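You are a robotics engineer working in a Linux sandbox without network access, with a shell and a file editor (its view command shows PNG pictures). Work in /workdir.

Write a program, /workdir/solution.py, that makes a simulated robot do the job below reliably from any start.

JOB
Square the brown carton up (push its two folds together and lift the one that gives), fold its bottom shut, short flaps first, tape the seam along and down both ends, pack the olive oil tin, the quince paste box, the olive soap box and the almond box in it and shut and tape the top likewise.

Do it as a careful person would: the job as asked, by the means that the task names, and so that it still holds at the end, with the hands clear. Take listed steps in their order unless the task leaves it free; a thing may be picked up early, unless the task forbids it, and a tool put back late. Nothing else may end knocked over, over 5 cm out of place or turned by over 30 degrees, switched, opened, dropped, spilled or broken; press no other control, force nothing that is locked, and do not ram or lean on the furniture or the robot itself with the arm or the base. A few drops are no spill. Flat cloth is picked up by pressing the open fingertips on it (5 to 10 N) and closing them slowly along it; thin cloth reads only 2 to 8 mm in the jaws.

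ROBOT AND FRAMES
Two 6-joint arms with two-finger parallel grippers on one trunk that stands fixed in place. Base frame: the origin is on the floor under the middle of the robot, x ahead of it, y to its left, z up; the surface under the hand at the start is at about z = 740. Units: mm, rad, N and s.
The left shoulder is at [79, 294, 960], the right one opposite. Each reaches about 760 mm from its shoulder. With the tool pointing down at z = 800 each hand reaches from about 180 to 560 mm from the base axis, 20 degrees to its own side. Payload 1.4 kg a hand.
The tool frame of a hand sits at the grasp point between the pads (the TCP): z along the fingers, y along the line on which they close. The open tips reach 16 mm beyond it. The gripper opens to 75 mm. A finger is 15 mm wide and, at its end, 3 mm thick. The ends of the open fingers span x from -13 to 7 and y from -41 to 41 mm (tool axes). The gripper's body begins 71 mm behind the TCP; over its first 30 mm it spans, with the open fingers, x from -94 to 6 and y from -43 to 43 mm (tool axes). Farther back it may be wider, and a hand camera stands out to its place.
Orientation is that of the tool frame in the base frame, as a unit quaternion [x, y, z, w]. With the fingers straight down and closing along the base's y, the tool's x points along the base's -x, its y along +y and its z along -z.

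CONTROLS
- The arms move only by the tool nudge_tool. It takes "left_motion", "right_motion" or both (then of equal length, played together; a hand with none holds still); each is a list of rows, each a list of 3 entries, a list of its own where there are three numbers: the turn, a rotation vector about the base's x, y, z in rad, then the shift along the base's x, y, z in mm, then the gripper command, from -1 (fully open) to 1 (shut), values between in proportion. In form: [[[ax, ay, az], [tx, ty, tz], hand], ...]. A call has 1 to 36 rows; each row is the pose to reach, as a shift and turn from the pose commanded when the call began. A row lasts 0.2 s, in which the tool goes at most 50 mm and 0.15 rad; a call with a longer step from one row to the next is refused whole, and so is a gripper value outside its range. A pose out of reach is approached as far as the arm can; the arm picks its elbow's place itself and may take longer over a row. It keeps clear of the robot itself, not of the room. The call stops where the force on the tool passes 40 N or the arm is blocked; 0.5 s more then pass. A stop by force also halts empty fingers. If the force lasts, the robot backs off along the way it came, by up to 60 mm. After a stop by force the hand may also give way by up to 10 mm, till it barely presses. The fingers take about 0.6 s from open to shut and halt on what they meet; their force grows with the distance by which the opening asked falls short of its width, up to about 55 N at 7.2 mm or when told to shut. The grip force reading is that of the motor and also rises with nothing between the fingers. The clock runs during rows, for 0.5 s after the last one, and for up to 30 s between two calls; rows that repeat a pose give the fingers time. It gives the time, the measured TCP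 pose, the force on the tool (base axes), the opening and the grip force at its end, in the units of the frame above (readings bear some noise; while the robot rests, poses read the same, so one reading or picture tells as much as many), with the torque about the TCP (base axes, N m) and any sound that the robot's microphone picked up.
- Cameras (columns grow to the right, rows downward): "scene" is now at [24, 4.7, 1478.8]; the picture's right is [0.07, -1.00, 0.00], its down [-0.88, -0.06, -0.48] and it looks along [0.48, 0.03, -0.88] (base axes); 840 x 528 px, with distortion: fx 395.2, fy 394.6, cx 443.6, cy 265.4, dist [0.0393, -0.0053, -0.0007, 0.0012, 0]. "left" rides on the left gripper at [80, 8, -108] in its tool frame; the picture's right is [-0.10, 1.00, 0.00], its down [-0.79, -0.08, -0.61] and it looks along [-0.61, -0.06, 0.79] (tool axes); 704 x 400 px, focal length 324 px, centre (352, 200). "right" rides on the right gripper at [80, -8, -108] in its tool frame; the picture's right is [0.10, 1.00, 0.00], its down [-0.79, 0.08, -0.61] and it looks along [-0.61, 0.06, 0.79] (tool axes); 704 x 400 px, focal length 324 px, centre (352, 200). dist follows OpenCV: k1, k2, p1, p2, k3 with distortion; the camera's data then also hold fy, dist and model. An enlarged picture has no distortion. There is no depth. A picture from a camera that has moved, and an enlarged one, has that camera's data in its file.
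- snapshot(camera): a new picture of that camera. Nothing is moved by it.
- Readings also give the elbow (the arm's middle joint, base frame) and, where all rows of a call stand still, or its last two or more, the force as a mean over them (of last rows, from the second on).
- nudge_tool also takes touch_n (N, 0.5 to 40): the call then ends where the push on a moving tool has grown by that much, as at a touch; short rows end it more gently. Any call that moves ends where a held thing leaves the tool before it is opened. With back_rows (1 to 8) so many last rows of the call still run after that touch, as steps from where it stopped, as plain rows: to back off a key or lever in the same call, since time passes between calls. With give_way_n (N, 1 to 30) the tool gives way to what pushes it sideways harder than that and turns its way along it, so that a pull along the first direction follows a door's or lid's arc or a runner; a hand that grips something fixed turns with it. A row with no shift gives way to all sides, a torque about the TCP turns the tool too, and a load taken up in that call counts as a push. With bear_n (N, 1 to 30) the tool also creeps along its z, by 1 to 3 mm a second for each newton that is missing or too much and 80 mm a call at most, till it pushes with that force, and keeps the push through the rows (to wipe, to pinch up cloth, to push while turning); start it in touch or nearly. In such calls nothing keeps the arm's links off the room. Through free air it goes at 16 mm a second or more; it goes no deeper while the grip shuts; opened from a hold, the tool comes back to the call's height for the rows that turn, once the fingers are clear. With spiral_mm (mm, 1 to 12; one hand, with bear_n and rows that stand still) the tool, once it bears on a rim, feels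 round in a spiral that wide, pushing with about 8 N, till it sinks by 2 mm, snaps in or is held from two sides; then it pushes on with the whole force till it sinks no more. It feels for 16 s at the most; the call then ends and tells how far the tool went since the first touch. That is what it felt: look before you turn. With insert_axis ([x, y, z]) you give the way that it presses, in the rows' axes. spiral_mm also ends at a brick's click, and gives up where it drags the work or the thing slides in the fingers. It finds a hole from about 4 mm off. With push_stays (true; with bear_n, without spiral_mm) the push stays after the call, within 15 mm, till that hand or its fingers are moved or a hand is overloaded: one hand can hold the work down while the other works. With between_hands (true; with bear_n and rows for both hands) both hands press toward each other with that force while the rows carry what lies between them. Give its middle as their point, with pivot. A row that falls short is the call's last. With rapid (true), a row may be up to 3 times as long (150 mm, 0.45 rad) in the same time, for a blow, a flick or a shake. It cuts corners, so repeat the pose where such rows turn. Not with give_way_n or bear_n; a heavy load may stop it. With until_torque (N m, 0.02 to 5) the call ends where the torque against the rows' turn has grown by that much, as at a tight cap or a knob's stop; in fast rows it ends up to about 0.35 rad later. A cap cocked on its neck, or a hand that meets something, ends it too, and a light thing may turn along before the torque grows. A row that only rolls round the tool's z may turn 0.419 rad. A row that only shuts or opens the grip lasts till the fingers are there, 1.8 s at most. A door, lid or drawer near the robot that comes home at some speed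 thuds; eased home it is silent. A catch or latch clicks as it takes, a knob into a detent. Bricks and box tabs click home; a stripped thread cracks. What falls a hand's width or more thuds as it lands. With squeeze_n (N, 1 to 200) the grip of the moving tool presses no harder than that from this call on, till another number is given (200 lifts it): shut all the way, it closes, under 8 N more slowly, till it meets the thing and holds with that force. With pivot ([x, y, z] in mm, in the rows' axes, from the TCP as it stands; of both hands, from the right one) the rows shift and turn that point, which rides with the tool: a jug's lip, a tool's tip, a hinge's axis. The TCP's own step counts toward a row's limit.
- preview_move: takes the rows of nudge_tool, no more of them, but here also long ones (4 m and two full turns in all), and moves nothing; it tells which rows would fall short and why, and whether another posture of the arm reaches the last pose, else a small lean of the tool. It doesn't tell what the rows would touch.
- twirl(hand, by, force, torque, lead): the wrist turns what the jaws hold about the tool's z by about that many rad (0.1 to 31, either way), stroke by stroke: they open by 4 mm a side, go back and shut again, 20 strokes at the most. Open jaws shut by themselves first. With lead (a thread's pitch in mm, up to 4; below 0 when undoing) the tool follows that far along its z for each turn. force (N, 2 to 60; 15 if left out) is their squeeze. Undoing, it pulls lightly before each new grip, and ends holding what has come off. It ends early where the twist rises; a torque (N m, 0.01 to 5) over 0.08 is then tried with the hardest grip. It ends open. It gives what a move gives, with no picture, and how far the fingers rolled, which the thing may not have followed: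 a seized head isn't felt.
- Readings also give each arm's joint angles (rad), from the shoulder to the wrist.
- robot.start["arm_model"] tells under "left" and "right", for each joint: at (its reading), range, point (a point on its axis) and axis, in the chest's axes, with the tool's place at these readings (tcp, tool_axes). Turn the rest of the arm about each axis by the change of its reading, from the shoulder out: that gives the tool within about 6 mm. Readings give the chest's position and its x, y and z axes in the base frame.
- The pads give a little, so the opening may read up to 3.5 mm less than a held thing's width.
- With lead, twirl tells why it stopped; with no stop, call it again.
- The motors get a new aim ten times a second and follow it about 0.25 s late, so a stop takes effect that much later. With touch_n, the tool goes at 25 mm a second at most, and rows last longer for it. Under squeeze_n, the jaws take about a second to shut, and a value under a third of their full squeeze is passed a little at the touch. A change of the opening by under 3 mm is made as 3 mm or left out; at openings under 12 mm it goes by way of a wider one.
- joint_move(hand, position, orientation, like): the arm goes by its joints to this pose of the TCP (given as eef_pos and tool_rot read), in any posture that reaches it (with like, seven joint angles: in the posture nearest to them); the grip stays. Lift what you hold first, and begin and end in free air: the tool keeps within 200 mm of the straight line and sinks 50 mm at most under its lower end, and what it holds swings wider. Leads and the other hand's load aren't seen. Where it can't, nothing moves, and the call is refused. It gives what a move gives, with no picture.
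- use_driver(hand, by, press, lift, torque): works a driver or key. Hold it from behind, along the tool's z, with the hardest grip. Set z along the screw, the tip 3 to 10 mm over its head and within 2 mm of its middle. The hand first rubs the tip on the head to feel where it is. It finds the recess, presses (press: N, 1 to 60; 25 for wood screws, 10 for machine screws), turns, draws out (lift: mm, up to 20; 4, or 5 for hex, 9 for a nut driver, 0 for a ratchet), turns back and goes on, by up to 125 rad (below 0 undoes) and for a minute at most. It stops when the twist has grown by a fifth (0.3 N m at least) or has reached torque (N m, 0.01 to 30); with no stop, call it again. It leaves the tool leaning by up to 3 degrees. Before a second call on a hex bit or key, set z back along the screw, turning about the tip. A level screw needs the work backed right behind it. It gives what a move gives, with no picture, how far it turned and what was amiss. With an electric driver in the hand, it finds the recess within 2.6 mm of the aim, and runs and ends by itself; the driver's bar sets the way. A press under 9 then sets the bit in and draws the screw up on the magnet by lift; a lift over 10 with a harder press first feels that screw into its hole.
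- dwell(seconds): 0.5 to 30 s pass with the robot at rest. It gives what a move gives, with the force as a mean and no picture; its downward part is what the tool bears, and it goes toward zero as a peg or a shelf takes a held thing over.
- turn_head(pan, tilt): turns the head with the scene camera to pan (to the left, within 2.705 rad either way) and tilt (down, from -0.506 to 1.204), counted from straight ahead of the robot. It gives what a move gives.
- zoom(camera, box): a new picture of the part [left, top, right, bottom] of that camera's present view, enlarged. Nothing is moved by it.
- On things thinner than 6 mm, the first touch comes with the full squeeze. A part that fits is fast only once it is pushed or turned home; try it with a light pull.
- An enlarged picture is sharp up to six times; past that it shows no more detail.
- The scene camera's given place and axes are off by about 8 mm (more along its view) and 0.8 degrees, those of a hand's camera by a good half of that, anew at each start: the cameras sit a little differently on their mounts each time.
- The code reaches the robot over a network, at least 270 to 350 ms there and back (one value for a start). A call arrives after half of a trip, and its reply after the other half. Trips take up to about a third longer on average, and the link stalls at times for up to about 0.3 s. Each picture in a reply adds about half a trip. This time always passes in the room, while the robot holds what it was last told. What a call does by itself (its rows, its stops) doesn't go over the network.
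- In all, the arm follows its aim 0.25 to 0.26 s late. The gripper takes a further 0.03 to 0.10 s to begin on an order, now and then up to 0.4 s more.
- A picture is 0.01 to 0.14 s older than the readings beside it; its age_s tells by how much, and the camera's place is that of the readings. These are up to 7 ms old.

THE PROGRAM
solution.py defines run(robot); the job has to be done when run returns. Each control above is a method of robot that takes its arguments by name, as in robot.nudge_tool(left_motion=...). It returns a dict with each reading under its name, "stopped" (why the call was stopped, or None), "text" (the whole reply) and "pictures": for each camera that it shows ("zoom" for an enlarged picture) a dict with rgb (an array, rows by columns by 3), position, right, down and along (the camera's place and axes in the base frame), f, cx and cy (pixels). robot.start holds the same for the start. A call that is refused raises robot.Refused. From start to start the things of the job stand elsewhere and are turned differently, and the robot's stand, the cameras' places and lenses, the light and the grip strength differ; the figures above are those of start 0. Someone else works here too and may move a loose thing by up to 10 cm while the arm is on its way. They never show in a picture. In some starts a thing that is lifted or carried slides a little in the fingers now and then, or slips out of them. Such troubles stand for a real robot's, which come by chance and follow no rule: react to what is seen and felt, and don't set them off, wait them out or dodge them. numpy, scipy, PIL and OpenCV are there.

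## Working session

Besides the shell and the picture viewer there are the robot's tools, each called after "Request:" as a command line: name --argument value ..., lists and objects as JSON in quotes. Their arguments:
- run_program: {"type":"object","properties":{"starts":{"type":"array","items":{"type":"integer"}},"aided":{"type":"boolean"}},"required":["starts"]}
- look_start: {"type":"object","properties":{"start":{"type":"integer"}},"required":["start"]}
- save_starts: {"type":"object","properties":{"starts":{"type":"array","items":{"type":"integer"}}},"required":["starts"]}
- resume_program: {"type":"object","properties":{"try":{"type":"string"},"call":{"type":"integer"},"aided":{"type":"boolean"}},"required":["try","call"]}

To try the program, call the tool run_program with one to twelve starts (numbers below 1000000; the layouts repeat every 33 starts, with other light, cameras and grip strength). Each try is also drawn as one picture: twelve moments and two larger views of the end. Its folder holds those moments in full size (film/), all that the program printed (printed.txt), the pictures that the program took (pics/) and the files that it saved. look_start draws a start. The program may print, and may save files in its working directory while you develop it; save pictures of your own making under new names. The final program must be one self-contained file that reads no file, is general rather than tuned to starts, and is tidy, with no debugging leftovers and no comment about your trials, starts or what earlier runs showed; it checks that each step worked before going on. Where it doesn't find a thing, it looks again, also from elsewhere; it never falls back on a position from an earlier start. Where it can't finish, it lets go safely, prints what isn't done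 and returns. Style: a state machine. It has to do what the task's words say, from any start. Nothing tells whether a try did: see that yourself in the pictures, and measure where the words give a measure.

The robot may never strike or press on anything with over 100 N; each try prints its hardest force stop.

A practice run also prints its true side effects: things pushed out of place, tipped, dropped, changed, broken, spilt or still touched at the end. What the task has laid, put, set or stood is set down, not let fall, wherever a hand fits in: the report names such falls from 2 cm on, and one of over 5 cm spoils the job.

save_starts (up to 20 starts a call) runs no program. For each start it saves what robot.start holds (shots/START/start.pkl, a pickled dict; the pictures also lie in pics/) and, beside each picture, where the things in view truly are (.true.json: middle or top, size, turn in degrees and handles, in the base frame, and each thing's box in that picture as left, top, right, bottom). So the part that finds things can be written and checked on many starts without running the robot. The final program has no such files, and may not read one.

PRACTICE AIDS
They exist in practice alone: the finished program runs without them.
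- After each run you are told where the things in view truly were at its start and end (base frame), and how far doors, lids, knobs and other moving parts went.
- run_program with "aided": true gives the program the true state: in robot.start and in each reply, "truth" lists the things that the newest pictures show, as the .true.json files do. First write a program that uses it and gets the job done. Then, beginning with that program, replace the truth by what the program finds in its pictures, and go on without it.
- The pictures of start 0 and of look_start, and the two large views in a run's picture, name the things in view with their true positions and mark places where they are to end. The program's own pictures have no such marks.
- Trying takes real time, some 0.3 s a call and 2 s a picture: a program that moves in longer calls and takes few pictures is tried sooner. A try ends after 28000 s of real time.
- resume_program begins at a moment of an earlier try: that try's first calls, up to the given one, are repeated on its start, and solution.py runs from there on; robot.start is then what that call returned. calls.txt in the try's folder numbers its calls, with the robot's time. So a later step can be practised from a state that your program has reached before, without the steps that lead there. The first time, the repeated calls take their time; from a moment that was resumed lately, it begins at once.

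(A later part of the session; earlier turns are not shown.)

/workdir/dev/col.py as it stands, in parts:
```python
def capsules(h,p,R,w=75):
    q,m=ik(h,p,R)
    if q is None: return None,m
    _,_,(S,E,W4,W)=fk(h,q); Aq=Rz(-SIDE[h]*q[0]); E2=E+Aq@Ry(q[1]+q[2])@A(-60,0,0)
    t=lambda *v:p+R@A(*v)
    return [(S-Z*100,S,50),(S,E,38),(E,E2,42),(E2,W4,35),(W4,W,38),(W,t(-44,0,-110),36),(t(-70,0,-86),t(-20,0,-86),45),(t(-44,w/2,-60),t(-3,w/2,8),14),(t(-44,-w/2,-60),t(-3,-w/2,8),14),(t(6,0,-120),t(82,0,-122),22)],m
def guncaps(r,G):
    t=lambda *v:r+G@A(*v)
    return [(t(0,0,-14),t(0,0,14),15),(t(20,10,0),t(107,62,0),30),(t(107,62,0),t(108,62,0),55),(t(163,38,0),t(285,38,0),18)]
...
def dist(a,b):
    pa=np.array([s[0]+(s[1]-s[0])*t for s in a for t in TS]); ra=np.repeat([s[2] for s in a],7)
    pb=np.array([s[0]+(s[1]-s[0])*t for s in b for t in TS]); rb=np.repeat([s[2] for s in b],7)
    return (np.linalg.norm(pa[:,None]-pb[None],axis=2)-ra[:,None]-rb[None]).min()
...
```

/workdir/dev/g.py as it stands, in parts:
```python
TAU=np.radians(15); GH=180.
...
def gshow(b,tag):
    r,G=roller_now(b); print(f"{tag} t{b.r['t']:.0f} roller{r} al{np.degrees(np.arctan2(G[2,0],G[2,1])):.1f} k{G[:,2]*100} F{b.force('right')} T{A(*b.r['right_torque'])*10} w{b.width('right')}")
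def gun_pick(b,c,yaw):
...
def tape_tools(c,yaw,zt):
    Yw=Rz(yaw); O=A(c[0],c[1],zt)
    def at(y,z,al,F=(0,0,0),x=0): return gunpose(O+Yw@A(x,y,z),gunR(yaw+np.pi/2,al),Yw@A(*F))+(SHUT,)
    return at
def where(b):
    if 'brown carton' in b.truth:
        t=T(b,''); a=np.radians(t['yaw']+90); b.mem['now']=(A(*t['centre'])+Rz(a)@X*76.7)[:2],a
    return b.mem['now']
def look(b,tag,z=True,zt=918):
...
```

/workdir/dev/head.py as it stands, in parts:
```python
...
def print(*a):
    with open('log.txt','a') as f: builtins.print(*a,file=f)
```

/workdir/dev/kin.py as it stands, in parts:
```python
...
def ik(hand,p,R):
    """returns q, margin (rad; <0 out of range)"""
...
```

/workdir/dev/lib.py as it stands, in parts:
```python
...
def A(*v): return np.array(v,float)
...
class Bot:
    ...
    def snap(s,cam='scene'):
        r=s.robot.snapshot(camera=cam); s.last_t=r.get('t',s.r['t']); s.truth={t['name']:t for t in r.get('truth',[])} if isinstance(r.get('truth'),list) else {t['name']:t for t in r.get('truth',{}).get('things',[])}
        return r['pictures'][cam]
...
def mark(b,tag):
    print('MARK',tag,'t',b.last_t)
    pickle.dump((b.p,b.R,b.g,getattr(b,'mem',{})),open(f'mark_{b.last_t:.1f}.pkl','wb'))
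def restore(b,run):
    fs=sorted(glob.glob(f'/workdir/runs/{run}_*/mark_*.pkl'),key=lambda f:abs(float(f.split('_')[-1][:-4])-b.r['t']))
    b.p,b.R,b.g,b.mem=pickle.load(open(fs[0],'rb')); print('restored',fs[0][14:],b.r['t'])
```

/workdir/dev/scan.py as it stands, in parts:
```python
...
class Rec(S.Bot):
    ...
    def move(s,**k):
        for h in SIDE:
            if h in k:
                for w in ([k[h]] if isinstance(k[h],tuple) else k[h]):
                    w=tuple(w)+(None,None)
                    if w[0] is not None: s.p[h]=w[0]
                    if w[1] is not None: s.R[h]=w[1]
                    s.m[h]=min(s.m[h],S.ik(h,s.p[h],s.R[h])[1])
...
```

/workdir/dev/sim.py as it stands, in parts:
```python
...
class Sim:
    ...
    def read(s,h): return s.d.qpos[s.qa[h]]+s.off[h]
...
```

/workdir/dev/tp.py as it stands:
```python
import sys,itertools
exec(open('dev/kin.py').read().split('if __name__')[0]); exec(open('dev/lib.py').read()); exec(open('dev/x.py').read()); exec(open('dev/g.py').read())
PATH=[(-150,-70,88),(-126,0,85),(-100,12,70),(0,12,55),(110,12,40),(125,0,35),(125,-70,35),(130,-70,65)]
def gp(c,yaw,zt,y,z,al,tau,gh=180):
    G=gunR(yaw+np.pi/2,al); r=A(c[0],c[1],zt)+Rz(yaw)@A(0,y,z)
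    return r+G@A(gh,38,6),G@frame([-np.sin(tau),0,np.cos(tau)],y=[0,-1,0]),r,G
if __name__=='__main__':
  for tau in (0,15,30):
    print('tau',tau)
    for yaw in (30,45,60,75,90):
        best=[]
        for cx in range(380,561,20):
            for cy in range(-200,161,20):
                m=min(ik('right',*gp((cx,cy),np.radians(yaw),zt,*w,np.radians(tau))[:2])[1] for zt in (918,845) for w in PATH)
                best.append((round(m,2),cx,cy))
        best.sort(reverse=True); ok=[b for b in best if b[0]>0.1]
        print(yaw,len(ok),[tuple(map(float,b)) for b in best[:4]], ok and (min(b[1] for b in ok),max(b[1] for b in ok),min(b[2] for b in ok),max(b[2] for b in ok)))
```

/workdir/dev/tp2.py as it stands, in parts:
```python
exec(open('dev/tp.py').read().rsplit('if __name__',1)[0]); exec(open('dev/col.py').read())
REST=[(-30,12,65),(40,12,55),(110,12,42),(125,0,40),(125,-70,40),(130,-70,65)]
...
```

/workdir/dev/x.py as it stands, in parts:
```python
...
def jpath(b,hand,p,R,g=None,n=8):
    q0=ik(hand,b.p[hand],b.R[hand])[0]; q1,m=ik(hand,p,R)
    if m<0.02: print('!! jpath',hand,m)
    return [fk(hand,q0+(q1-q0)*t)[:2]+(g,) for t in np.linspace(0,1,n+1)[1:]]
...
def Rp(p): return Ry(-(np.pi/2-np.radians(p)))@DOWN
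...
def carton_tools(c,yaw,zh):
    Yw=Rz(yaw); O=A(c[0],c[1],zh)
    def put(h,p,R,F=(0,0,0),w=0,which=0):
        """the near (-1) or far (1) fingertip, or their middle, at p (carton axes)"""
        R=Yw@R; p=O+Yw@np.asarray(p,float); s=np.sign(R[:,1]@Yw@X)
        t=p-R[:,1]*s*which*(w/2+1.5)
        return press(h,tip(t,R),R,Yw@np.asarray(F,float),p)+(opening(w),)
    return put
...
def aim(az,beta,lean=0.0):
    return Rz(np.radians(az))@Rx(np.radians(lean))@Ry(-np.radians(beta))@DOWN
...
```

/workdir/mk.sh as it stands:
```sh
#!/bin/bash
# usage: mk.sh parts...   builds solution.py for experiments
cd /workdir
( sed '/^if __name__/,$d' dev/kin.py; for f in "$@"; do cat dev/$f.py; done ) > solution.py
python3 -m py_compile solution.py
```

```bash
cd /workdir; ./lg 44; ./pm 9 3 520 'scene\|zoom'; tail -3 runs/067*/calls.txt
```

```text
/workdir/runs/067_start24
restored 058_start24/mark_172.8.pkl 173.1
beside t185 l p[474.6  72.2 901.8] e[1.7 1.2 8.8] a[-0.6 -0.1 -0.8] F[ 1.4 -0.2 -0.4] w59.7
beside t185 r p[ 490.9 -185.6  905.5] e[ 6.2  1.5 12.1] a[ 0.6 -1.4  0.1] F[-0.3 -1.2  0.5] w0.0
clamp t187 l p[475.6  65.  904.2] e[ 7.  21.3 -3.8] a[2.7 1.4 3. ] F[-2.   6.9 -0.9] w59.7
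clamp t187 r p[ 488.2 -177.5  906.1] e[ 19.3 -24.7   6.5] a[-2.8 -2.3 -5.5] F[ 0.  -6.4  0.7] w0.0
    clamp c[406.0, -63.0, 866.0] y-84.0 t90 rw=87 lw=87 rbf=93 lbf=94 ltf=0 bbf=53 fbf=49 bw=93 ftf=0
    turned c[384.0, -126.0, 871.0] y-45.0 t90 rw=87 lw=87 rbf=93 lbf=94 ltf=0 bbf=53 fbf=49 bw=93 ftf=0 btf=1
turned t192 l p[356.3  23.2 914.8] e[-13.6  17.5 -34.5] a[ 5.8  6.2 -0.2] F[-2.6  2.7 -0.7] w59.7
turned t192 r p[ 521.1 -159.4  915.4] e[ 32.2 -26.2   1.6] a[-3.9 -6.8 -3.4] F[ 0.8 -4.1  0.2] w0.0
    free c[383.0, -124.0, 866.0] y-44.0 t90 rbf=93 lbf=94 lw=87 rw=87 bbf=53 fbf=49 ltf=0 bw=93 btf=1 ftf=0
MARK swivel t 195.4
  >> ['stopped in row 23 (left hand): the arm was blocked (hand on something outside); the commanded pose i']
misalign 0.22 (array([-0.7,  0.9,  1.5,  0.6,  1.3,  2. ]), np.float64(0.05092119058220401))
[ 485.7 -534.7  763. ]
at t214 r p[ 485.8 -535.5  762. ] e[ 1.8 -3.7  4.8] a[-1.  -0.1  0.2] F[0.5 0.3 0.1] w74.2
shut t216 r p[ 488.7 -539.2  763.8] e[ 4.7 -7.4  6.6] a[-0.9 -1.  -0.3] F[-2.   1.2  1.9] w21.8
up t220 r p[ 485.  -536.2  853.8] e[-15.5   0.1 -31.9] a[ 0.4  5.9 -0.6] F[ 0.3 -0.7 -6.1] w21.8
up t220 roller[ 662.3 -486.9  857.3] al52.4 k[  -1.5    0.3 -100. ] F[ 0.3 -0.7 -6.1] T[-2.1  1.7 -0.1] w21.8
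{'name': 'green tape gun', 'centre': [513.0, -504.0, 856.0], 'size': [307.0, 125.0, 58.0], 'yaw': 25.0, 'tilt': 2, 'foot_top_z': [821.0, 890.0], 'handles': [[436.0, -560.0, 858.0]]}
swung t232 roller[ 572.7 -206.6  941. ] al81.0 k[71.3 70.1 -0.7] F[ 2.4  0.  -3.6] T[ 1.3  0.9 -0.4] w21.8
before t234 roller[ 544.9 -180.   868.9] al87.6 k[71.3 70.1  0.1] F[ 1.7 -0.5 -2.2] T[ 0.5  0.4 -0.5] w21.8
     c[383.0, -125.0, 866.0] y-45.0 t90 bbf=61 fbf=72 lbf=94 rbf=93 bw=93 lw=87 rw=87 btf=1 ltf=0 ftf=1
    gun [  -7.2 -149.2  -50. ] 89 89 off [-6.1  4.2 -0.9] L [ 0.3 -0.4  1.9] R [ 0.9 -1.5 -2.2]
MARK gun t 233.6
98 233.6 s nudge_tool
99 233.9 s snapshot
100 234.4 s zoom
```

View /workdir/m.png

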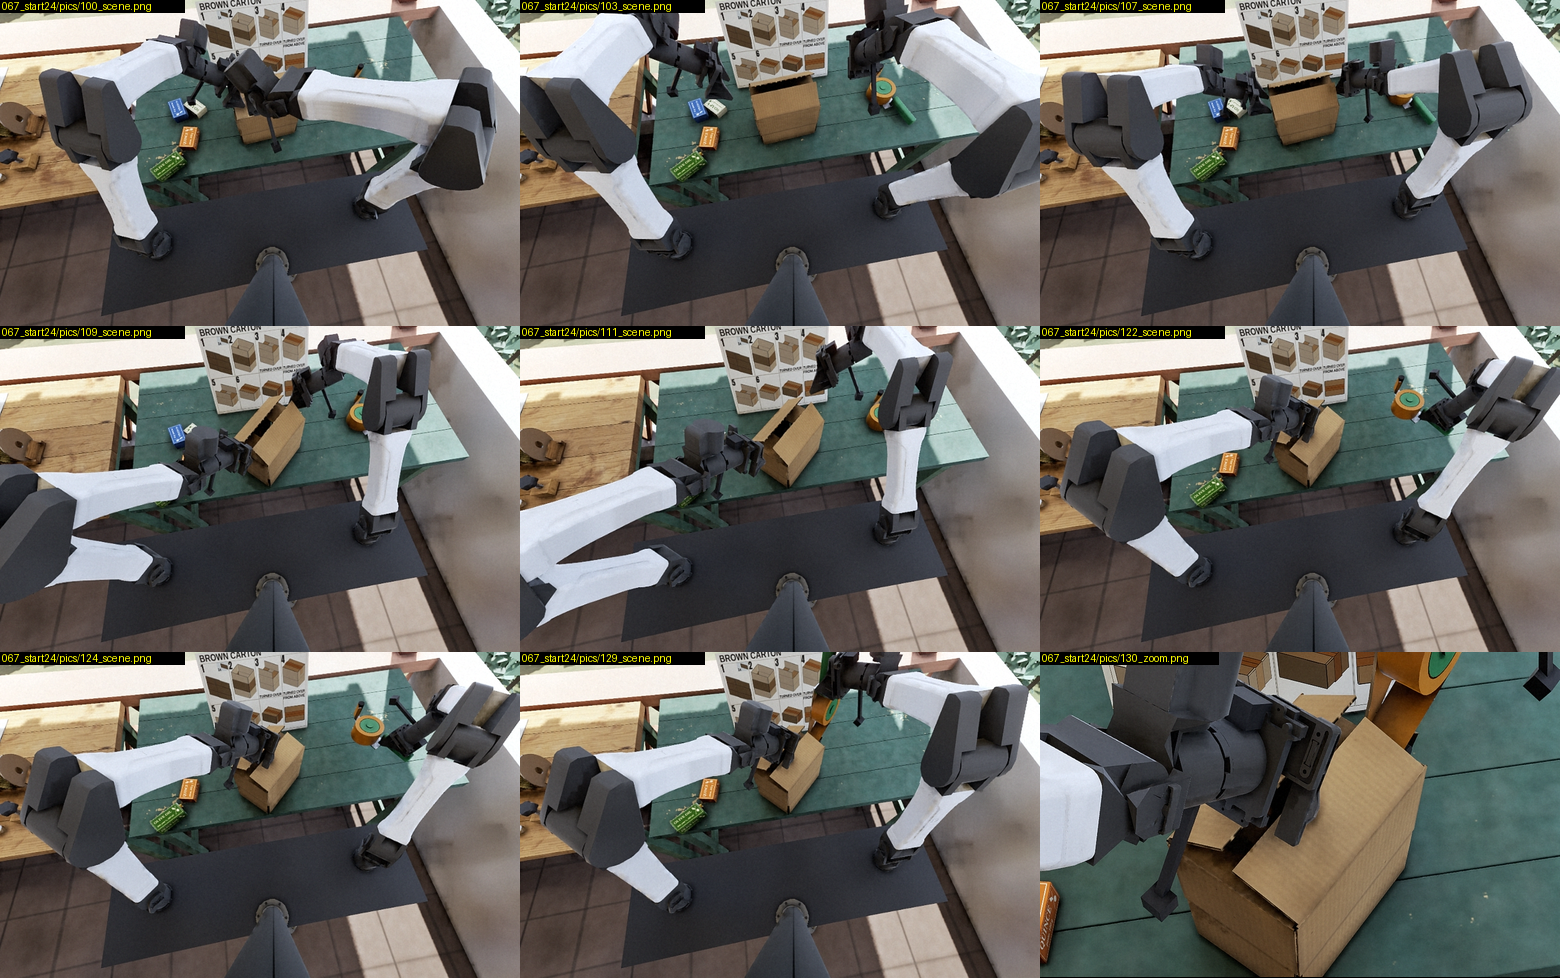

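```bash
cd /workdir; cat > dev/e2.py <<'E'
def run(robot):
    b=Bot(robot); restore(b,'067'); b.snap(); c,yaw=where(b)
    put=carton_tools(c,yaw,916.5)
    def hold(y,Fy=0,F=14,z=4):
        w=put('left',A(0,y,z),aim(-90,38),(0,-Fy,-F),75); print('lead',w[0]-put('left',A(0,y,z),aim(-90,38),(0,0,0),75)[0]); return w
    def side(y,Fy=0,F=14,z=4,x=58): return put('left',A(x,y,z),aim(-150,50),(0,-Fy,-F),0)
    b.move(left=[hold(20,0,0,55),hold(20,0,6,8),hold(20)],speed=100,hold=1)
    at0=tape_tools(c,yaw,918)
    def at(y,z,al,F=(0,0,0)): return at0(y,z,al,F,x=6)
    b.move(right=at(-128,-66,88),speed=60,hold=1); look(b,'near',0)
    b.move(right=at(-126,-66,88,(0,6,0)),left=hold(20,6),speed=60,hold=1); look(b,'wall',0)
    b.move(right=at(-126,-22,88,(0,6,3.5)),speed=50,hold=1); look(b,'up',0)
    b.move(right=[at(-126,-8,86,(0,3,3.5)),at(-126,8,84,(0,2,3))],left=hold(20,3),speed=50,hold=1); look(b,'edge',0)
    b.move(right=[at(-114,13,80,(0,3,0)),at(-108,12,76,(0,3.5,-8))],speed=60,hold=1); look(b,'over')
    b.move(right=at(-50,12,68,(0,3.5,-8)),speed=50,hold=1); look(b,'top'); mark(b,'top')
    b.move(left=[hold(20,0,0),hold(60,0,0,50),side(70,0,0,40),side(70,0,0,10),side(70,3,12)],speed=100,hold=1); look(b,'side'); mark(b,'side')
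    b.move(right=at(20,12,58,(0,3.5,-8)),speed=50,hold=1); look(b,'top')
    b.move(right=at(95,12,42,(0,3.5,-8)),speed=50,hold=1); look(b,'top'); mark(b,'end')
E
./mk.sh head lib x g e2
```

```text
(no output)
```

Request:
resume_program --try "067_start24" --call 100 --aided true

```text
start 24: the program ran to its end; ended at 262 s after 25 calls; force stops 0; side effects: produce carton back bottom is still touched; produce carton front bottom is still touched; parcel gun is still touched; picture: runs/068_start24/film.png
truly, at the start (base frame, mm): brown carton middle [476.0, -173.0, 742.0], turned -91.0 degrees; olive oil tin middle [433.0, 90.0, 759.0], turned -55.0 degrees; brown carton inside top [431.0, -172.0, 818.0], turned -91.0 degrees; quince paste box middle [453.0, 250.0, 756.0], turned -12.0 degrees; olive soap box middle [578.0, 66.0, 755.0], turned 79.0 degrees; almond box middle [581.0, 227.0, 759.0], turned -165.0 degrees; brown carton left bottom flap middle [391.0, -136.0, 748.0], turned to 0.0 degrees (shut 90.0, open 0.0); brown carton front bottom flap middle [387.0, -171.0, 742.0], turned to 0.0 degrees (shut 90.0, open 0.0); brown carton left wall middle [476.0, -137.0, 748.0], turned to 2.0 degrees (shut 90.0, open 0.0); brown carton back bottom flap middle [385.0, -321.0, 751.0], turned to 0.0 degrees (shut 90.0, open 0.0); brown carton back wall middle [474.0, -322.0, 751.0], turned to 178.0 degrees (shut 90.0, open 0.0); brown carton left top flap middle [561.0, -138.0, 748.0], turned to 0.0 degrees (shut 90.0, open 0.0); brown carton front top flap middle [565.0, -174.0, 742.0], turned to 0.0 degrees (shut 90.0, open 0.0); brown carton back top flap middle [563.0, -323.0, 751.0], turned to 0.0 degrees (shut 90.0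, open 0.0); green tape gun middle [520.0, -512.0, 769.0], turned 15.0 degrees
truly, at the end (base frame, mm): brown carton middle [382.0, -121.0, 866.0], turned -44.0 degrees; olive oil tin middle [346.0, 324.0, 759.0], turned -56.0 degrees; quince paste box middle [453.0, 250.0, 756.0], turned -12.0 degrees; olive soap box middle [601.0, 222.0, 755.0], turned 41.0 degrees; almond box middle [595.0, 291.0, 759.0], turned -165.0 degrees; brown carton left bottom flap middle [383.0, -18.0, 910.0], turned to 94.3 degrees (shut 90.0, open 0.0); brown carton back bottom flap middle [467.0, -43.0, 917.0], turned to 90.4 degrees (shut 90.0, open 0.0); brown carton front bottom flap middle [408.0, -93.0, 917.0], turned to 90.4 degrees (shut 90.0, open 0.0); green tape gun middle [477.0, -99.0, 1080.0], turned -40.0 degrees; brown carton left wall middle [357.0, 10.0, 866.0], turned to 87.4 degrees (shut 90.0, open 0.0); brown carton back wall middle [493.0, -15.0, 866.0], turned to 92.6 degrees (shut 90.0, open 0.0); brown carton right bottom flap middle [491.0, -118.0, 911.0], turned to 92.7 degrees (shut 90.0, open 0.0); brown carton left top flap middle [357.0, 10.0, 782.0], turned to 0.0 degrees (shut 90.0, open 0.0); brown carton right wall middle [518.0, -146.0, 866.0], turned to 87.4 degrees (shut 90.0, open 0.0); brown carton front top flap middle [382.0, -121.0, 778.0], turned to 0.0 degrees (shut 90.0, open 0.0); leaflet middle [803.0, -86.0, 873.0], turned -89.0 degrees
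truly, parts that move: brown carton left bottom flap turns from 90 (shut) to 0 (open) degrees: 0 at the start, 0 to 94.6 on the way, 94.3 at the end; brown carton front bottom flap turns from 90 (shut) to 0 (open) degrees: 0 at the start, 0 to 90.4 on the way, 90.4 at the end; brown carton left wall turns from 90 (shut) to 0 (open) degrees: 2 at the start, 2 to 87.4 on the way, 87.4 at the end; brown carton back bottom flap turns from 90 (shut) to 0 (open) degrees: 0 at the start, 0 to 90.4 on the way, 90.4 at the end; brown carton back wall turns from 90 (shut) to 0 (open) degrees: 178 at the start, 92.6 to 178 on the way, 92.6 at the end; brown carton left top flap turns from 90 (shut) to 0 (open) degrees: 0 at the start, 0 to 0 on the way, 0 at the end; brown carton front top flap turns from 90 (shut) to 0 (open) degrees: 0 at the start, 0 to 0.6 on the way, 0 at the end; brown carton back top flap turns from 90 (shut) to 0 (open) degrees: 0 at the start, 0 to 1.8 on the way, 1.8 at the end
```

```bash
cd /workdir; ./lg 54 | grep -v '^     c\[xx'; ./pm 6 3 520 'zoom'; tail -3 runs/068*/calls.txt
```

```text
/workdir/runs/068_start24
restored 067_start24/mark_233.6.pkl 234.4
lead [0. 0. 0.]
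lead [-18.3  18.  -34. ]
lead [-46.   45.3 -72.3]
near t240 roller[ 531.1 -157.8  846.6] al88.6 k[70.4 71.  -0.8] F[ 3.9  0.1 -3.9] T[0.8 0.3 0.3] w21.8
     c[381.0, -121.0, 866.0] y-44.0 t90 lbf=94 bbf=90 fbf=90 lw=87 bw=93 rbf=93 rw=87 ltf=0 btf=2
    gun [  -3.8 -129.6  -72.3] 90 89 off [-4.9  4.  -0.9] L [-0.5  4.5 23.6] R [ 2.8 -2.7 -3.9]
lead [-18.1  17.5 -56.9]
wall t242 roller[ 526.  -153.3  849.2] al89.4 k[70.2 71.2 -0.6] F[ 6.7 -4.5 -3.6] T[-6.5 -5.8  1. ] w21.8
     c[382.0, -121.0, 866.0] y-44.0 t90 lbf=94 bbf=90 fbf=90 lw=87 bw=93 rbf=93 rw=87 ltf=0 btf=2
    gun [  -6.  -127.2  -69.2] 90 89 off [-6.2 -1.2 -0.5] L [ 0.   9.1 22.9] R [ 1.4 -7.9 -3.6]
  >> ['heard: rip']
up t245 roller[ 532.  -147.3  903.7] al88.9 k[70.2 71.2  2.9] F[ 3.9 -4.2 -5.5] T[-7.  -6.6 -0.4] w21.8
     c[382.0, -121.0, 866.0] y-44.0 t90 lbf=94 bbf=90 fbf=90 lw=87 bw=93 rbf=93 ltf=0 rw=87 btf=2
    gun [   2.3 -128.7  -16. ] 89 91 off [-6.2 -2.5 -1.7] L [ 1.1  9.2 22. ] R [-0.3 -5.7 -5.5]
lead [-31.9  31.2 -65.4]
edge t248 roller[ 525.3 -134.8  935.6] al86.0 k[67.3 73.9  4.2] F[ 0.3 -0.1 -5.8] T[ 0.6 -0.4  0.7] w21.8
     c[382.0, -121.0, 866.0] y-44.0 t90 lbf=94 bbf=90 fbf=90 lw=87 bw=93 rbf=93 ltf=0 rw=87 btf=2
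    gun [   8.3 -111.8   14.7] 86 92 off [-4.6  0.8 -2.9] L [-0.9  5.7 23.8] R [ 0.1 -0.3 -5.8]
  >> ['heard: rip']
over t252 roller[ 490.9 -113.5  932.5] al82.2 k[66.9 74.3  0.6] F[ 2.8 -1.1  6.1] T[0.5 1.6 0.4] w21.8
     c[382.0, -121.0, 866.0] y-44.0 t90 lbf=94 bbf=90 fbf=90 lw=87 bw=93 rbf=93 ltf=0 rw=87 btf=2
    gun [ -0.7 -72.5  14.9] 82 90 off [-5.   0.7  0.4] L [-0.3  5.7 24. ] R [ 1.2 -2.8  6.1]
  >> ['right hand out of reach, approached as far as the arm can: row 8 (row 8: the arm would meet the other arm; short by 8.0 mm and 0.017 rad)', 'heard: rip']
top t255 roller[471.2 -83.3 933.4] al73.8 k[66.9 74.3  2.2] F[2.5 0.  7.1] T[-2.9  0.8  0.5] w21.8
     c[382.0, -121.0, 866.0] y-44.0 t90 lbf=94 bbf=90 fbf=90 lw=87 bw=93 rbf=93 ltf=0 rw=87 ftf=0
    gun [  7.2 -40.   15. ] 73 91 off [-5.1 -2.  -0.4] L [-0.7  5.5 24.8] R [ 1.7 -1.8  7.1]
MARK top t 255.0
lead [0. 0. 0.]
lead [0. 0. 0.]
  >> ['left hand out of reach, approached as far as the arm can: row 1 (row 1: the arm would meet the other arm; short by 19.0 mm and 0.052 rad)']
side t257 roller[471.2 -83.2 933.3] al73.8 k[66.9 74.3  2.2] F[ 2.  -0.5  7.2] T[-2.6  0.5  0.6] w21.8
     c[382.0, -121.0, 866.0] y-44.0 t90 lbf=94 bbf=90 fbf=90 lw=87 bw=93 rbf=93 ltf=0 rw=87 ftf=0
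    gun [  7.2 -40.   15. ] 73 91 off [-5.2 -2.1 -0.3] L [-0.6  7.2 22.2] R [ 1.  -1.8  7.2]
MARK side t 256.9
  >> ['right hand out of reach, approached as far as the arm can: row 1 (row 1: the arm would meet the other arm; short by 10.0 mm and 0.017 rad)']
top t259 roller[471.1 -83.2 933.3] al73.8 k[66.9 74.3  2.2] F[ 2.2 -1.1  5.8] T[-3.   0.4  0.3] w21.8
     c[382.0, -121.0, 866.0] y-44.0 t90 lbf=94 bbf=90 fbf=90 lw=87 bw=93 rbf=93 ltf=0 rw=87 ftf=0
    gun [  7.2 -40.   15. ] 73 91 off [-5.2 -2.2 -0.3] L [ 0.5  5.9 22.3] R [ 0.7 -2.3  5.8]
  >> ['right hand out of reach, approached as far as the arm can: row 1 (row 1: the arm would meet the other arm; short by 9.0 mm and 0.017 rad)']
top t261 roller[471.4 -83.1 933.3] al73.8 k[67.1 74.1  2.3] F[ 2.8 -1.6  6.9] T[-2.9  0.2  0.4] w21.8
     c[382.0, -121.0, 866.0] y-44.0 t90 lbf=94 bbf=90 fbf=90 lw=87 bw=93 rbf=93 ltf=0 rw=87 ftf=0
    gun [  7.3 -40.   15. ] 73 91 off [-5.4 -2.  -0.3] L [-0.2  6.2 22. ] R [ 0.8 -3.1  6.9]
MARK end t 260.8
123 260.8 s nudge_tool
124 261.1 s snapshot
125 261.5 s zoom
```

View /workdir/m.png

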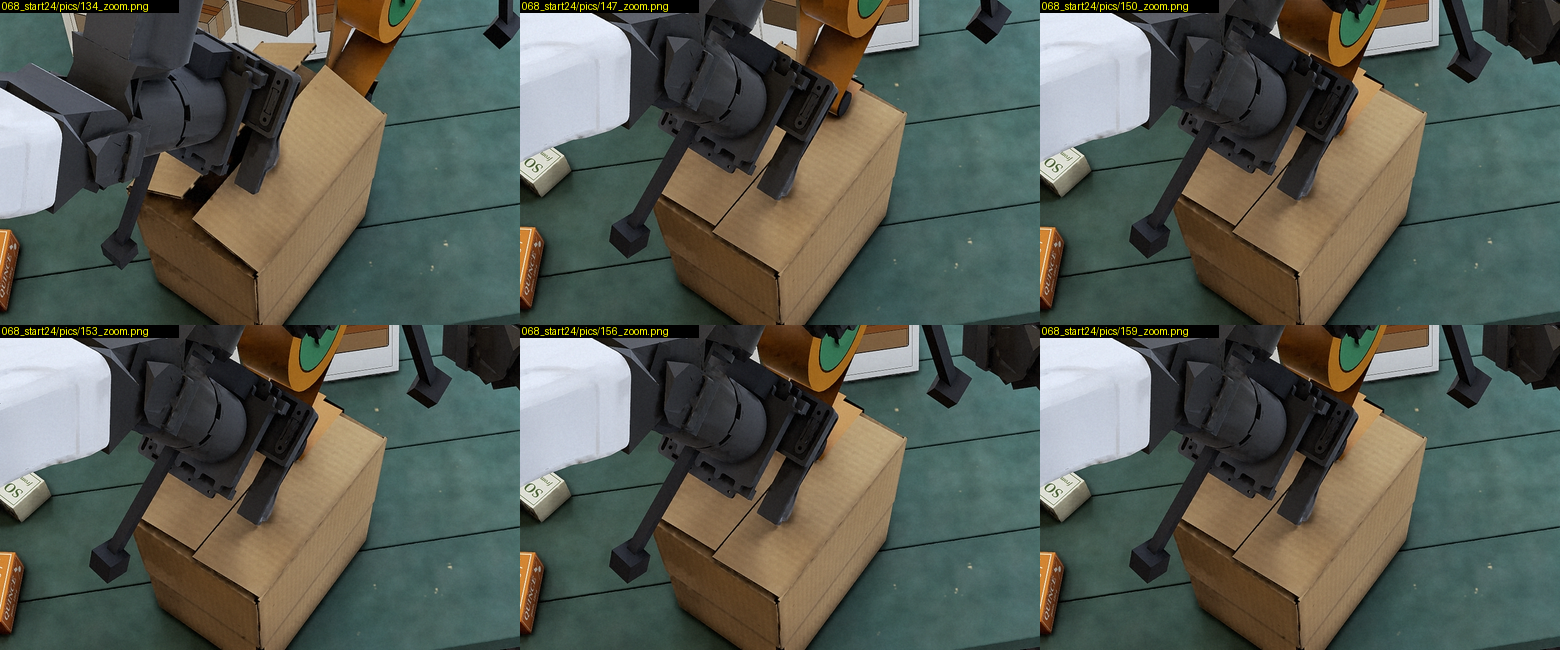

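```bash
cd /workdir; cat > /tmp/s4.py <<'E'
import os; os.chdir('/workdir')
exec(open('dev/tp.py').read().rsplit('if __name__',1)[0]); exec(open('dev/col.py').read())
c,yaw=A(437,-71),np.radians(45); put=carton_tools(c,yaw,916.5); at=tape_tools(c,yaw,918)
def cap(h,w,wd): return capsules(h,w[0],w[1],wd)[0]
L=put('left',A(0,20,4),aim(-90,38),(0,-3,-14),75)
for y,al in ((-108,76),(-58,69),(-50,68)):
    print(y,dist(cap('left',L,75),cap('right',at(y,12,al,(0,3.5,-8),6),22)),dist(cap('left',put('left',A(0,20,4),aim(-90,38)),75),cap('right',at(y+20,12,al+5),22)))
print('astride at 75')
for be in (38,45,50):
  L=put('left',A(0,75,4),aim(-90,be),(0,-3,-13),75); print(be,np.linalg.norm(L[0]-put('left',A(0,75,4),aim(-90,be))[0]),[int(dist(cap('left',L,75),cap('right',at(y,12,al,(0,2,-8)),22))) for y,al in ((-70,75),(-50,75),(-30,75),(-50,65))])
REST=[(-50,12,72,(0,2,-8)),(30,12,58,(0,2,-8)),(100,12,42,(0,2,-8)),(125,0,40,(0,0,-3)),(125,-65,40,(0,-6,-2)),(130,-65,65,(0,-5,0))]
for c,yaw in ((A(440,-65),45),(A(410,-65),45),(A(440,-65),55)):
  yaw=np.radians(yaw); out=[]
  for yc in (-40,0,40,80):
    for az in (-120,-135,-150,-165,-180):
      for be in (35,45,55):
        d=999;dg=999;m=9;ld=0
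        for zt in (918,845):
            put=carton_tools(c,yaw,zt); at=tape_tools(c,yaw,zt)
            try:
              L0=put('left',A(60,yc,4),aim(az,be)); m=min(m,ik('left',*L0[:2])[1])
              for w in REST:
                L=put('left',A(60,yc,4),aim(az,be),(0,-w[3][1],-12)); m=min(m,ik('left',*L[:2])[1]); ld=max(ld,np.linalg.norm(L[0]-L0[0]))
                d=min(d,dist(cap('left',L,0),cap('right',at(*w),22)))
                p,R,r,G=gp(c,yaw,zt,*w[:3],TAU); dg=min(dg,dist(cap('left',L0,0),guncaps(r,G)+cap('right',(p,R),22)))
            except Exception as e: m=-1
        if m>0.1: out.append((int(min(d,dg+15)),int(d),int(dg),yc,az,be,round(float(m),2),int(ld)))
  out.sort(reverse=True); print(c,yaw,*out[:8],sep='\n  ')
E
python3 /tmp/s4.py
```

```text
-108 81.06026846981709 102.63558628629139
-58 35.80582376065368 63.04432406471848
-50 32.16940905218256 59.25519613242368
astride at 75
38 65.28803150703297 [94, 78, 63, 48]
45 77.41987364864669 [115, 99, 83, 68]
50 85.96152200946706 [129, 113, 98, 82]
[440. -65.]
  0.7853981633974483
  (19, 43, 4, 80, -150, 55, 0.37, 85)
  (17, 45, 2, 40, -150, 55, 0.32, 90)
  (14, 32, 0, 0, -150, 55, 0.21, 96)
  (13, 50, -1, 40, -135, 55, 0.68, 105)
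  (12, 33, -2, -40, -135, 55, 0.61, 117)
  (10, 37, -4, 80, -135, 55, 0.67, 99)
  (8, 36, -6, 40, -120, 55, 0.87, 121)
  (7, 36, -7, 0, -135, 55, 0.7, 111)
[410. -65.]
  0.7853981633974483
  (23, 23, 11, -40, -150, 55, 0.23, 100)
  (19, 39, 4, 80, -150, 55, 0.46, 84)
  (17, 54, 2, 40, -150, 55, 0.43, 90)
  (16, 41, 1, -40, -135, 55, 0.72, 116)
  (14, 49, 0, 0, -150, 55, 0.37, 95)
  (13, 48, -1, 40, -135, 55, 0.7, 104)
  (10, 34, -4, 80, -135, 55, 0.68, 98)
  (8, 39, -6, 40, -120, 55, 0.89, 121)
[440. -65.]
  0.9599310885968813
  (27, 55, 12, 80, -165, 55, 0.27, 80)
  (26, 66, 11, -40, -150, 55, 0.46, 110)
  (19, 75, 4, 40, -165, 55, 0.19, 85)
  (19, 51, 4, 80, -150, 55, 0.64, 95)
  (17, 67, 2, 40, -150, 55, 0.64, 100)
  (16, 72, 1, -40, -135, 55, 0.82, 127)
  (14, 74, 0, 0, -150, 55, 0.58, 105)
  (13, 61, -1, 40, -135, 55, 0.8, 116)
```

```bash
cd /workdir; grep -n " 195\.\| 196\." runs/067_start24/calls.txt; cat > dev/e2.py <<'E'
def run(robot):
    b=Bot(robot); restore(b,'067'); b.snap(); c,yaw=where(b)
    put=carton_tools(c,yaw,916.5)
    def hold(y,Fy=0,F=14,z=4): return put('left',A(0,y,z),aim(-90,45),(0,-Fy,-F),75)
    def side(y,Fy=0,F=14,z=4,x=60): return put('left',A(x,y,z),aim(-150,52),(0,-Fy,-F),0)
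    b.move(left=[hold(150,0,0,75),hold(75,0,0,75),hold(75,0,0,45),hold(75,0,6,8),hold(75)],speed=100,hold=1)
    b.move(right=jpath(b,'right',A(380,-330,1050),Rp(60)))
    gun_pick(b,A(520,-512),np.radians(15)); b.snap(); c,yaw=where(b); put=carton_tools(c,yaw,916.5)
    at0=tape_tools(c,yaw,918)
    def at(y,z,al,F=(0,0,0)): return at0(y,z,al,F,x=4)
    b.move(right=jpath(b,'right',*at(-190,30,80),12),turn=0.5,hold=2); gshow(b,'swung')
    b.move(right=at(-150,-55,88),hold=2); look(b,'before',0); mark(b,'gun')
    b.move(right=at(-128,-66,88),speed=60,hold=1); look(b,'near',0)
    b.move(right=at(-126,-66,88,(0,6,0)),left=hold(75,6),speed=60,hold=1); look(b,'wall',0)
    b.move(right=at(-126,-22,88,(0,6,2.5)),speed=50,hold=1); look(b,'up',0)
    b.move(right=[at(-126,-8,86,(0,3,2.5)),at(-126,8,84,(0,2,2))],left=hold(75,3),speed=50,hold=1); look(b,'edge',0)
    b.move(right=[at(-118,13,82,(0,1,0)),at(-112,12,80,(0,1,-8))],speed=60,hold=1); look(b,'over',0)
    b.move(right=at(-50,12,74,(0,2,-8)),speed=50,hold=1); look(b,'top'); mark(b,'top')
    b.move(left=[hold(75,0,0),hold(100,0,0,40),side(70,0,0,40),side(60,0,0,10),side(60,2,12)],speed=100,hold=1); look(b,'side'); mark(b,'side')
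    b.move(right=at(20,12,58,(0,2,-8)),speed=50,hold=1); look(b,'top')
    b.move(right=at(95,12,42,(0,2,-8)),speed=50,hold=1); look(b,'top'); mark(b,'end')
E
./mk.sh head lib x g e2
```

```text
82:82 195.4 s nudge_tool
83:83 195.7 s snapshot
```

Request:
resume_program --try "067_start24" --call 83 --aided true

```text
start 24: the program ran to its end; ended at 266 s after 39 calls; force stops 0; side effects: produce carton back bottom is still touched; parcel gun is still touched; picture: runs/069_start24/film.png
truly, at the start (base frame, mm): brown carton middle [476.0, -173.0, 742.0], turned -91.0 degrees; olive oil tin middle [433.0, 90.0, 759.0], turned -55.0 degrees; brown carton inside top [431.0, -172.0, 818.0], turned -91.0 degrees; quince paste box middle [453.0, 250.0, 756.0], turned -12.0 degrees; olive soap box middle [578.0, 66.0, 755.0], turned 79.0 degrees; almond box middle [581.0, 227.0, 759.0], turned -165.0 degrees; brown carton left bottom flap middle [391.0, -136.0, 748.0], turned to 0.0 degrees (shut 90.0, open 0.0); brown carton front bottom flap middle [387.0, -171.0, 742.0], turned to 0.0 degrees (shut 90.0, open 0.0); brown carton left wall middle [476.0, -137.0, 748.0], turned to 2.0 degrees (shut 90.0, open 0.0); brown carton back bottom flap middle [385.0, -321.0, 751.0], turned to 0.0 degrees (shut 90.0, open 0.0); brown carton back wall middle [474.0, -322.0, 751.0], turned to 178.0 degrees (shut 90.0, open 0.0); brown carton left top flap middle [561.0, -138.0, 748.0], turned to 0.0 degrees (shut 90.0, open 0.0); brown carton front top flap middle [565.0, -174.0, 742.0], turned to 0.0 degrees (shut 90.0, open 0.0); brown carton back top flap middle [563.0, -323.0, 751.0], turned to 0.0 degrees (shut 90.0, open 0.0); green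 tape gun middle [520.0, -512.0, 769.0], turned 15.0 degrees
truly, at the end (base frame, mm): brown carton middle [384.0, -123.0, 866.0], turned -44.0 degrees; olive oil tin middle [346.0, 324.0, 759.0], turned -56.0 degrees; brown carton inside top [437.0, -68.0, 911.0], turned -44.0 degrees; quince paste box middle [453.0, 250.0, 756.0], turned -12.0 degrees; olive soap box middle [601.0, 222.0, 755.0], turned 41.0 degrees; almond box middle [595.0, 291.0, 759.0], turned -165.0 degrees; green tape gun middle [322.0, 52.0, 1066.0], turned -41.0 degrees; brown carton back bottom flap middle [469.0, -45.0, 917.0], turned to 90.4 degrees (shut 90.0, open 0.0); brown carton left bottom flap middle [386.0, -20.0, 910.0], turned to 94.3 degrees (shut 90.0, open 0.0); brown carton back wall middle [496.0, -18.0, 866.0], turned to 92.6 degrees (shut 90.0, open 0.0); brown carton left wall middle [360.0, 7.0, 866.0], turned to 87.4 degrees (shut 90.0, open 0.0); brown carton front bottom flap middle [410.0, -96.0, 917.0], turned to 90.4 degrees (shut 90.0, open 0.0); brown carton right bottom flap middle [494.0, -121.0, 911.0], turned to 92.8 degrees (shut 90.0, open 0.0); brown carton right wall middle [520.0, -149.0, 866.0], turned to 87.4 degrees (shut 90.0, open 0.0); brown carton front top flap middle [384.0, -123.0, 778.0], turned to 0.1 degrees (shut 90.0, open 0.0); leaflet middle [803.0, -86.0, 873.0], turned -89.0 degrees
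truly, parts that move: brown carton left bottom flap turns from 90 (shut) to 0 (open) degrees: 0 at the start, 0 to 94.6 on the way, 94.3 at the end; brown carton front bottom flap turns from 90 (shut) to 0 (open) degrees: 0 at the start, 0 to 90.4 on the way, 90.4 at the end; brown carton left wall turns from 90 (shut) to 0 (open) degrees: 2 at the start, 2 to 87.4 on the way, 87.4 at the end; brown carton back bottom flap turns from 90 (shut) to 0 (open) degrees: 0 at the start, 0 to 90.4 on the way, 90.4 at the end; brown carton back wall turns from 90 (shut) to 0 (open) degrees: 178 at the start, 92.6 to 178 on the way, 92.6 at the end; brown carton left top flap turns from 90 (shut) to 0 (open) degrees: 0 at the start, 0 to 0 on the way, 0 at the end; brown carton front top flap turns from 90 (shut) to 0 (open) degrees: 0 at the start, 0 to 0.5 on the way, 0.1 at the end; brown carton back top flap turns from 90 (shut) to 0 (open) degrees: 0 at the start, 0 to 1.4 on the way, 1.4 at the end
```

```bash
cd /workdir; ./lg 54 | grep -v '^     c\[xx' | tail -42 | cut -c1-150; ./pm 4 2 700 'zoom'; tail -3 runs/069*/calls.txt
```

```text
{'name': 'green tape gun', 'centre': [517.0, -502.0, 862.0], 'size': [307.0, 125.0, 58.0], 'yaw': 25.0, 'tilt': 2, 'foot_top_z': [826.0, 898.0], 'hand
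swung t231 roller[ 582.2 -195.5  947.4] al81.1 k[70.3 71.1  0.1] F[ 2.5  0.1 -4. ] T[ 1.   1.1 -0.4] w21.8
before t233 roller[ 553.3 -166.2  873. ] al88.4 k[69.4 71.9  1.7] F[ 2.4 -0.  -2.4] T[0.3 0.7 0.6] w21.8
     c[383.0, -124.0, 866.0] y-44.0 t90 lbf=94 lw=87 fbf=90 bbf=90 bw=93 ltf=0 rbf=93 rw=87 ftf=0
    gun [   6.  -149.   -45.7] 89 90 off [-5.2  2.8 -0.7] L [-0.5  0.6 15.2] R [ 1.6 -1.7 -2.4]
MARK gun t 232.9
near t235 roller[ 539.  -153.6  854.9] al88.4 k[69.2 72.1  0.7] F[ 4.1 -0.9 -4.1] T[0.4 0.6 0.4] w21.8
     c[383.0, -124.0, 866.0] y-44.0 t90 lbf=94 lw=87 fbf=90 bbf=90 bw=93 rbf=93 ltf=0 rw=87 ftf=0
    gun [   6.2 -130.6  -64.6] 89 90 off [-4.2  2.2 -1.5] L [-0.8  0.2 14.9] R [ 2.2 -3.6 -4.1]
wall t238 roller[ 534.7 -149.1  855.5] al89.0 k[69.  72.4  1.2] F[10.2 -5.1 -4.1] T[-6.4 -6.9  1. ] w21.8
     c[384.0, -124.0, 866.0] y-44.0 t90 lbf=94 lw=87 fbf=90 bbf=90 bw=93 rbf=93 ltf=0 rw=87 ftf=0
    gun [   4.  -130.4  -64.4] 88 90 off [-6.  -4.6 -1.9] L [-0.5  6.2 15.4] R [  3.4 -10.9  -4.1]
  >> ['heard: rip']
up t240 roller[ 537.2 -146.6  903.1] al89.0 k[69.5 71.8  2.5] F[ 4.  -4.4 -6.8] T[-7.2 -7.4 -0.5] w21.8
     c[384.0, -124.0, 866.0] y-44.0 t90 lbf=94 lw=87 fbf=90 bbf=90 bw=93 ltf=0 rbf=93 ftf=0 rw=87
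    gun [   8.2 -129.7  -16.1] 89 91 off [-5.2 -3.8 -1.2] L [ 0.1  7.4 14.9] R [-0.4 -5.9 -6.8]
  >> ['heard: rip']
edge t243 roller[ 527.8 -131.6  935.9] al86.5 k[66.6 74.5  3.5] F[-0.2  0.1 -6.7] T[ 0.1 -1.  -0.4] w21.8
     c[384.0, -124.0, 866.0] y-44.0 t90 lbf=94 lw=87 fbf=90 bbf=90 bw=93 ltf=0 rbf=93 ftf=0 rw=87
    gun [  12.4 -107.2   15.3] 87 91 off [-5.3  1.6 -2.6] L [ 0.3  3.5 14.5] R [-0.1  0.2 -6.7]
  >> ['heard: rip']
over t246 roller[ 514.4 -132.3  932.4] al83.1 k[68.5 72.8  0.6] F[ 2.4 -0.4  5.1] T[1.  1.5 0.6] w21.8
     c[384.0, -123.0, 866.0] y-44.0 t90 lbf=94 lw=87 fbf=90 bbf=90 bw=93 ltf=0 rbf=93 ftf=0 rw=87
    gun [  3.1 -99.8  15.4] 83 90 off [-4.1  0.5  1. ] L [ 0.8  3.9 14.1] R [ 1.4 -2.   5.1]
  >> ['heard: rip, rip']
top t249 roller[468.3 -84.6 933.3] al77.1 k[67.4 73.9  1. ] F[ 2.4 -0.4  5.7] T[-0.7 -0.6  0.4] w21.8
     c[384.0, -123.0, 866.0] y-44.0 t90 lbf=94 lw=87 fbf=90 bbf=90 bw=93 ltf=0 rbf=93 ftf=0 rw=87
    gun [  4.4 -35.   15.1] 77 90 off [-5.1 -1.1 -0.2] L [ 0.1  2.9 15. ] R [ 1.4 -2.   5.7]
MARK top t 249.4
side t256 roller[467.5 -84.2 933.3] al77.2 k[67.4 73.9  0.9] F[ 2.2 -0.5  4.7] T[-0.7 -0.2  0.1] w21.8
     c[384.0, -123.0, 866.0] y-44.0 t90 bbf=90 lbf=94 bw=93 lw=87 fbf=90 rbf=93 ltf=0 rw=87 ftf=0
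    gun [  4.4 -35.   15.1] 77 90 off [-4.8 -1.9 -0.2] L [-1.2  2.9 10.2] R [ 1.2 -1.9  4.7]
MARK side t 255.8
  >> ['heard: rip, rip']
top t260 roller[419.3 -29.7 934. ] al61.2 k[66.3 74.8  2. ] F[1.4 1.2 5.7] T[-3.9  0.3  0.1] w21.8
     c[384.0, -123.0, 866.0] y-44.0 t90 bbf=90 lbf=94 bw=93 lw=87 fbf=90 rbf=93 ltf=0 rw=87 ftf=0
    gun [ 8.6 35.4 14.9] 60 90 off [-6.2 -4.  -1.2] L [ 0.1  0.6 12.1] R [ 1.8 -0.2  5.7]
  >> ['heard: rip, rip']
top t265 roller[369.7  20.4 932.9] al45.4 k[66.6 74.5  3.1] F[ 1.  -4.   3.1] T[-5.3 -4.   0.3] w21.8
     c[384.0, -123.0, 866.0] y-44.0 t90 bbf=90 lbf=94 bw=93 lw=87 fbf=90 rbf=93 ltf=0 rw=87 ftf=0
    gun [ 10.8 105.2  13.6] 44 91 off [-5.6 -4.7 -1.2] L [-1.3 -0.3  9.5] R [-2.2 -3.5  3.1]
MARK end t 264.6
120 264.6 s nudge_tool
121 264.9 s snapshot
122 265.4 s zoom
```

View /workdir/m.png

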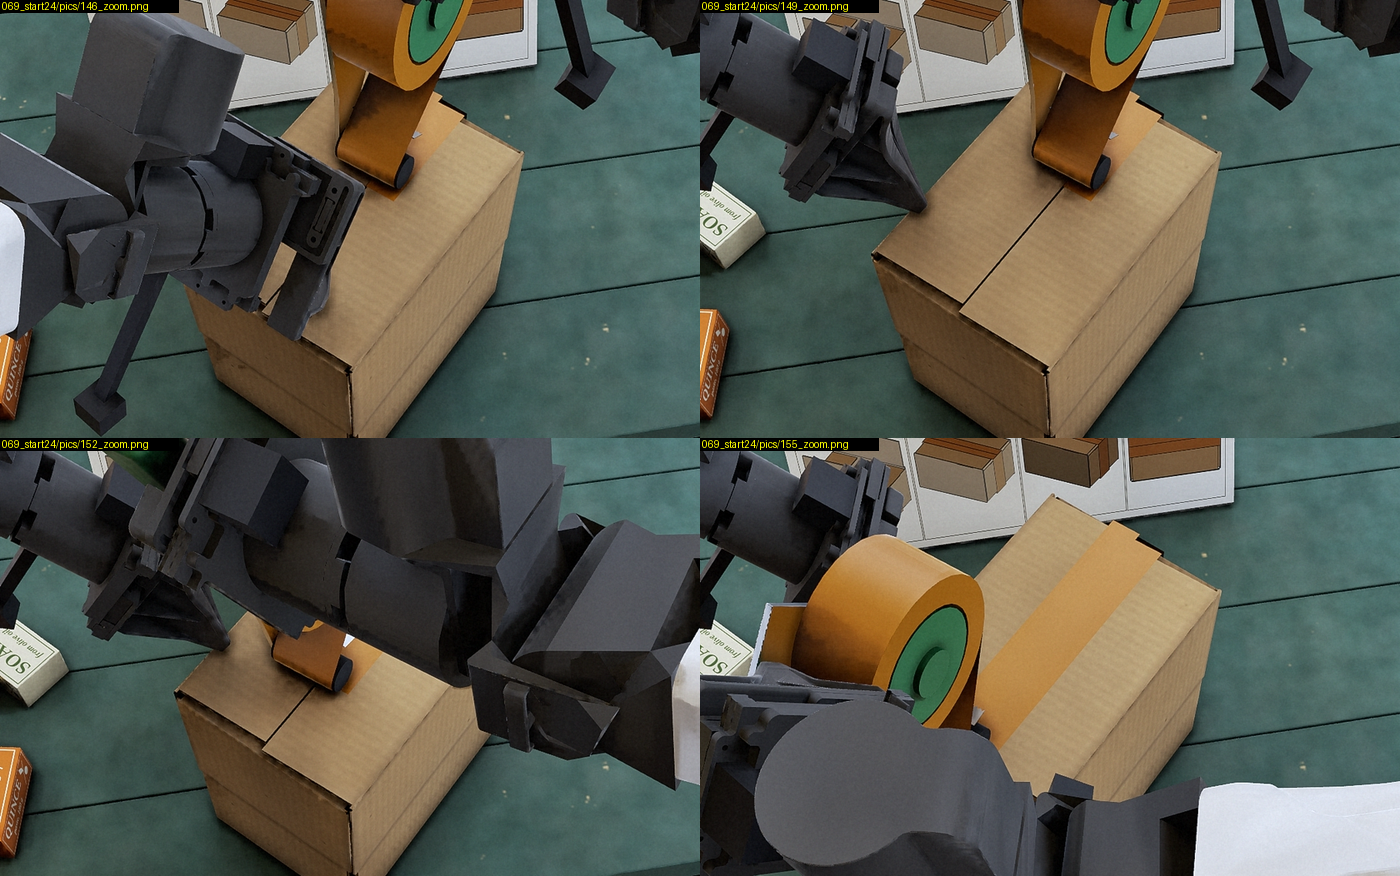

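```bash
cd /workdir; cat > dev/e2.py <<'E'
def run(robot):
    b=Bot(robot); restore(b,'069'); b.snap(); c,yaw=where(b)
    put=carton_tools(c,yaw,916.5)
    def side(y,Fy=0,F=14,z=4,x=60): return put('left',A(x,y,z),aim(-150,52),(0,-Fy,-F),0)
    at0=tape_tools(c,yaw,918)
    def at(y,z,al,F=(0,0,0)): return at0(y,z,al,F,x=0)
    b.move(right=[at(108,14,38,(0,2,-5)),at(122,8,36,(0,2,-3))],left=side(60,0,13),speed=50,hold=1); look(b,'edge',0)
    b.move(right=[at(130,-5,35,(0,0,-2)),at(129,-12,35,(0,-6,-2))],left=side(60,-5,13),speed=50,hold=1); look(b,'wall',0)
    b.move(right=at(129,-65,35,(0,-6,-2)),speed=50,hold=1); look(b,'down',0); mark(b,'down')
    for al in (45,55,65,75):
        b.move(right=at(129,-65,al,(0,-5,0)),speed=50,hold=1); look(b,'cut',0)
    b.move(right=at(150,-65,70),left=side(60,0,13),speed=50,hold=1); look(b,'off',0)
    b.move(right=[at(180,40,70),at(100,120,80),at(-100,120,85)],speed=120,hold=1); look(b,'away')
    b.move(left=[side(60,0,0),side(100,0,0,60,100)],speed=100,hold=1); look(b,'free'); mark(b,'taped')
E
./mk.sh head lib x g e2
```

```text
(no output)
```

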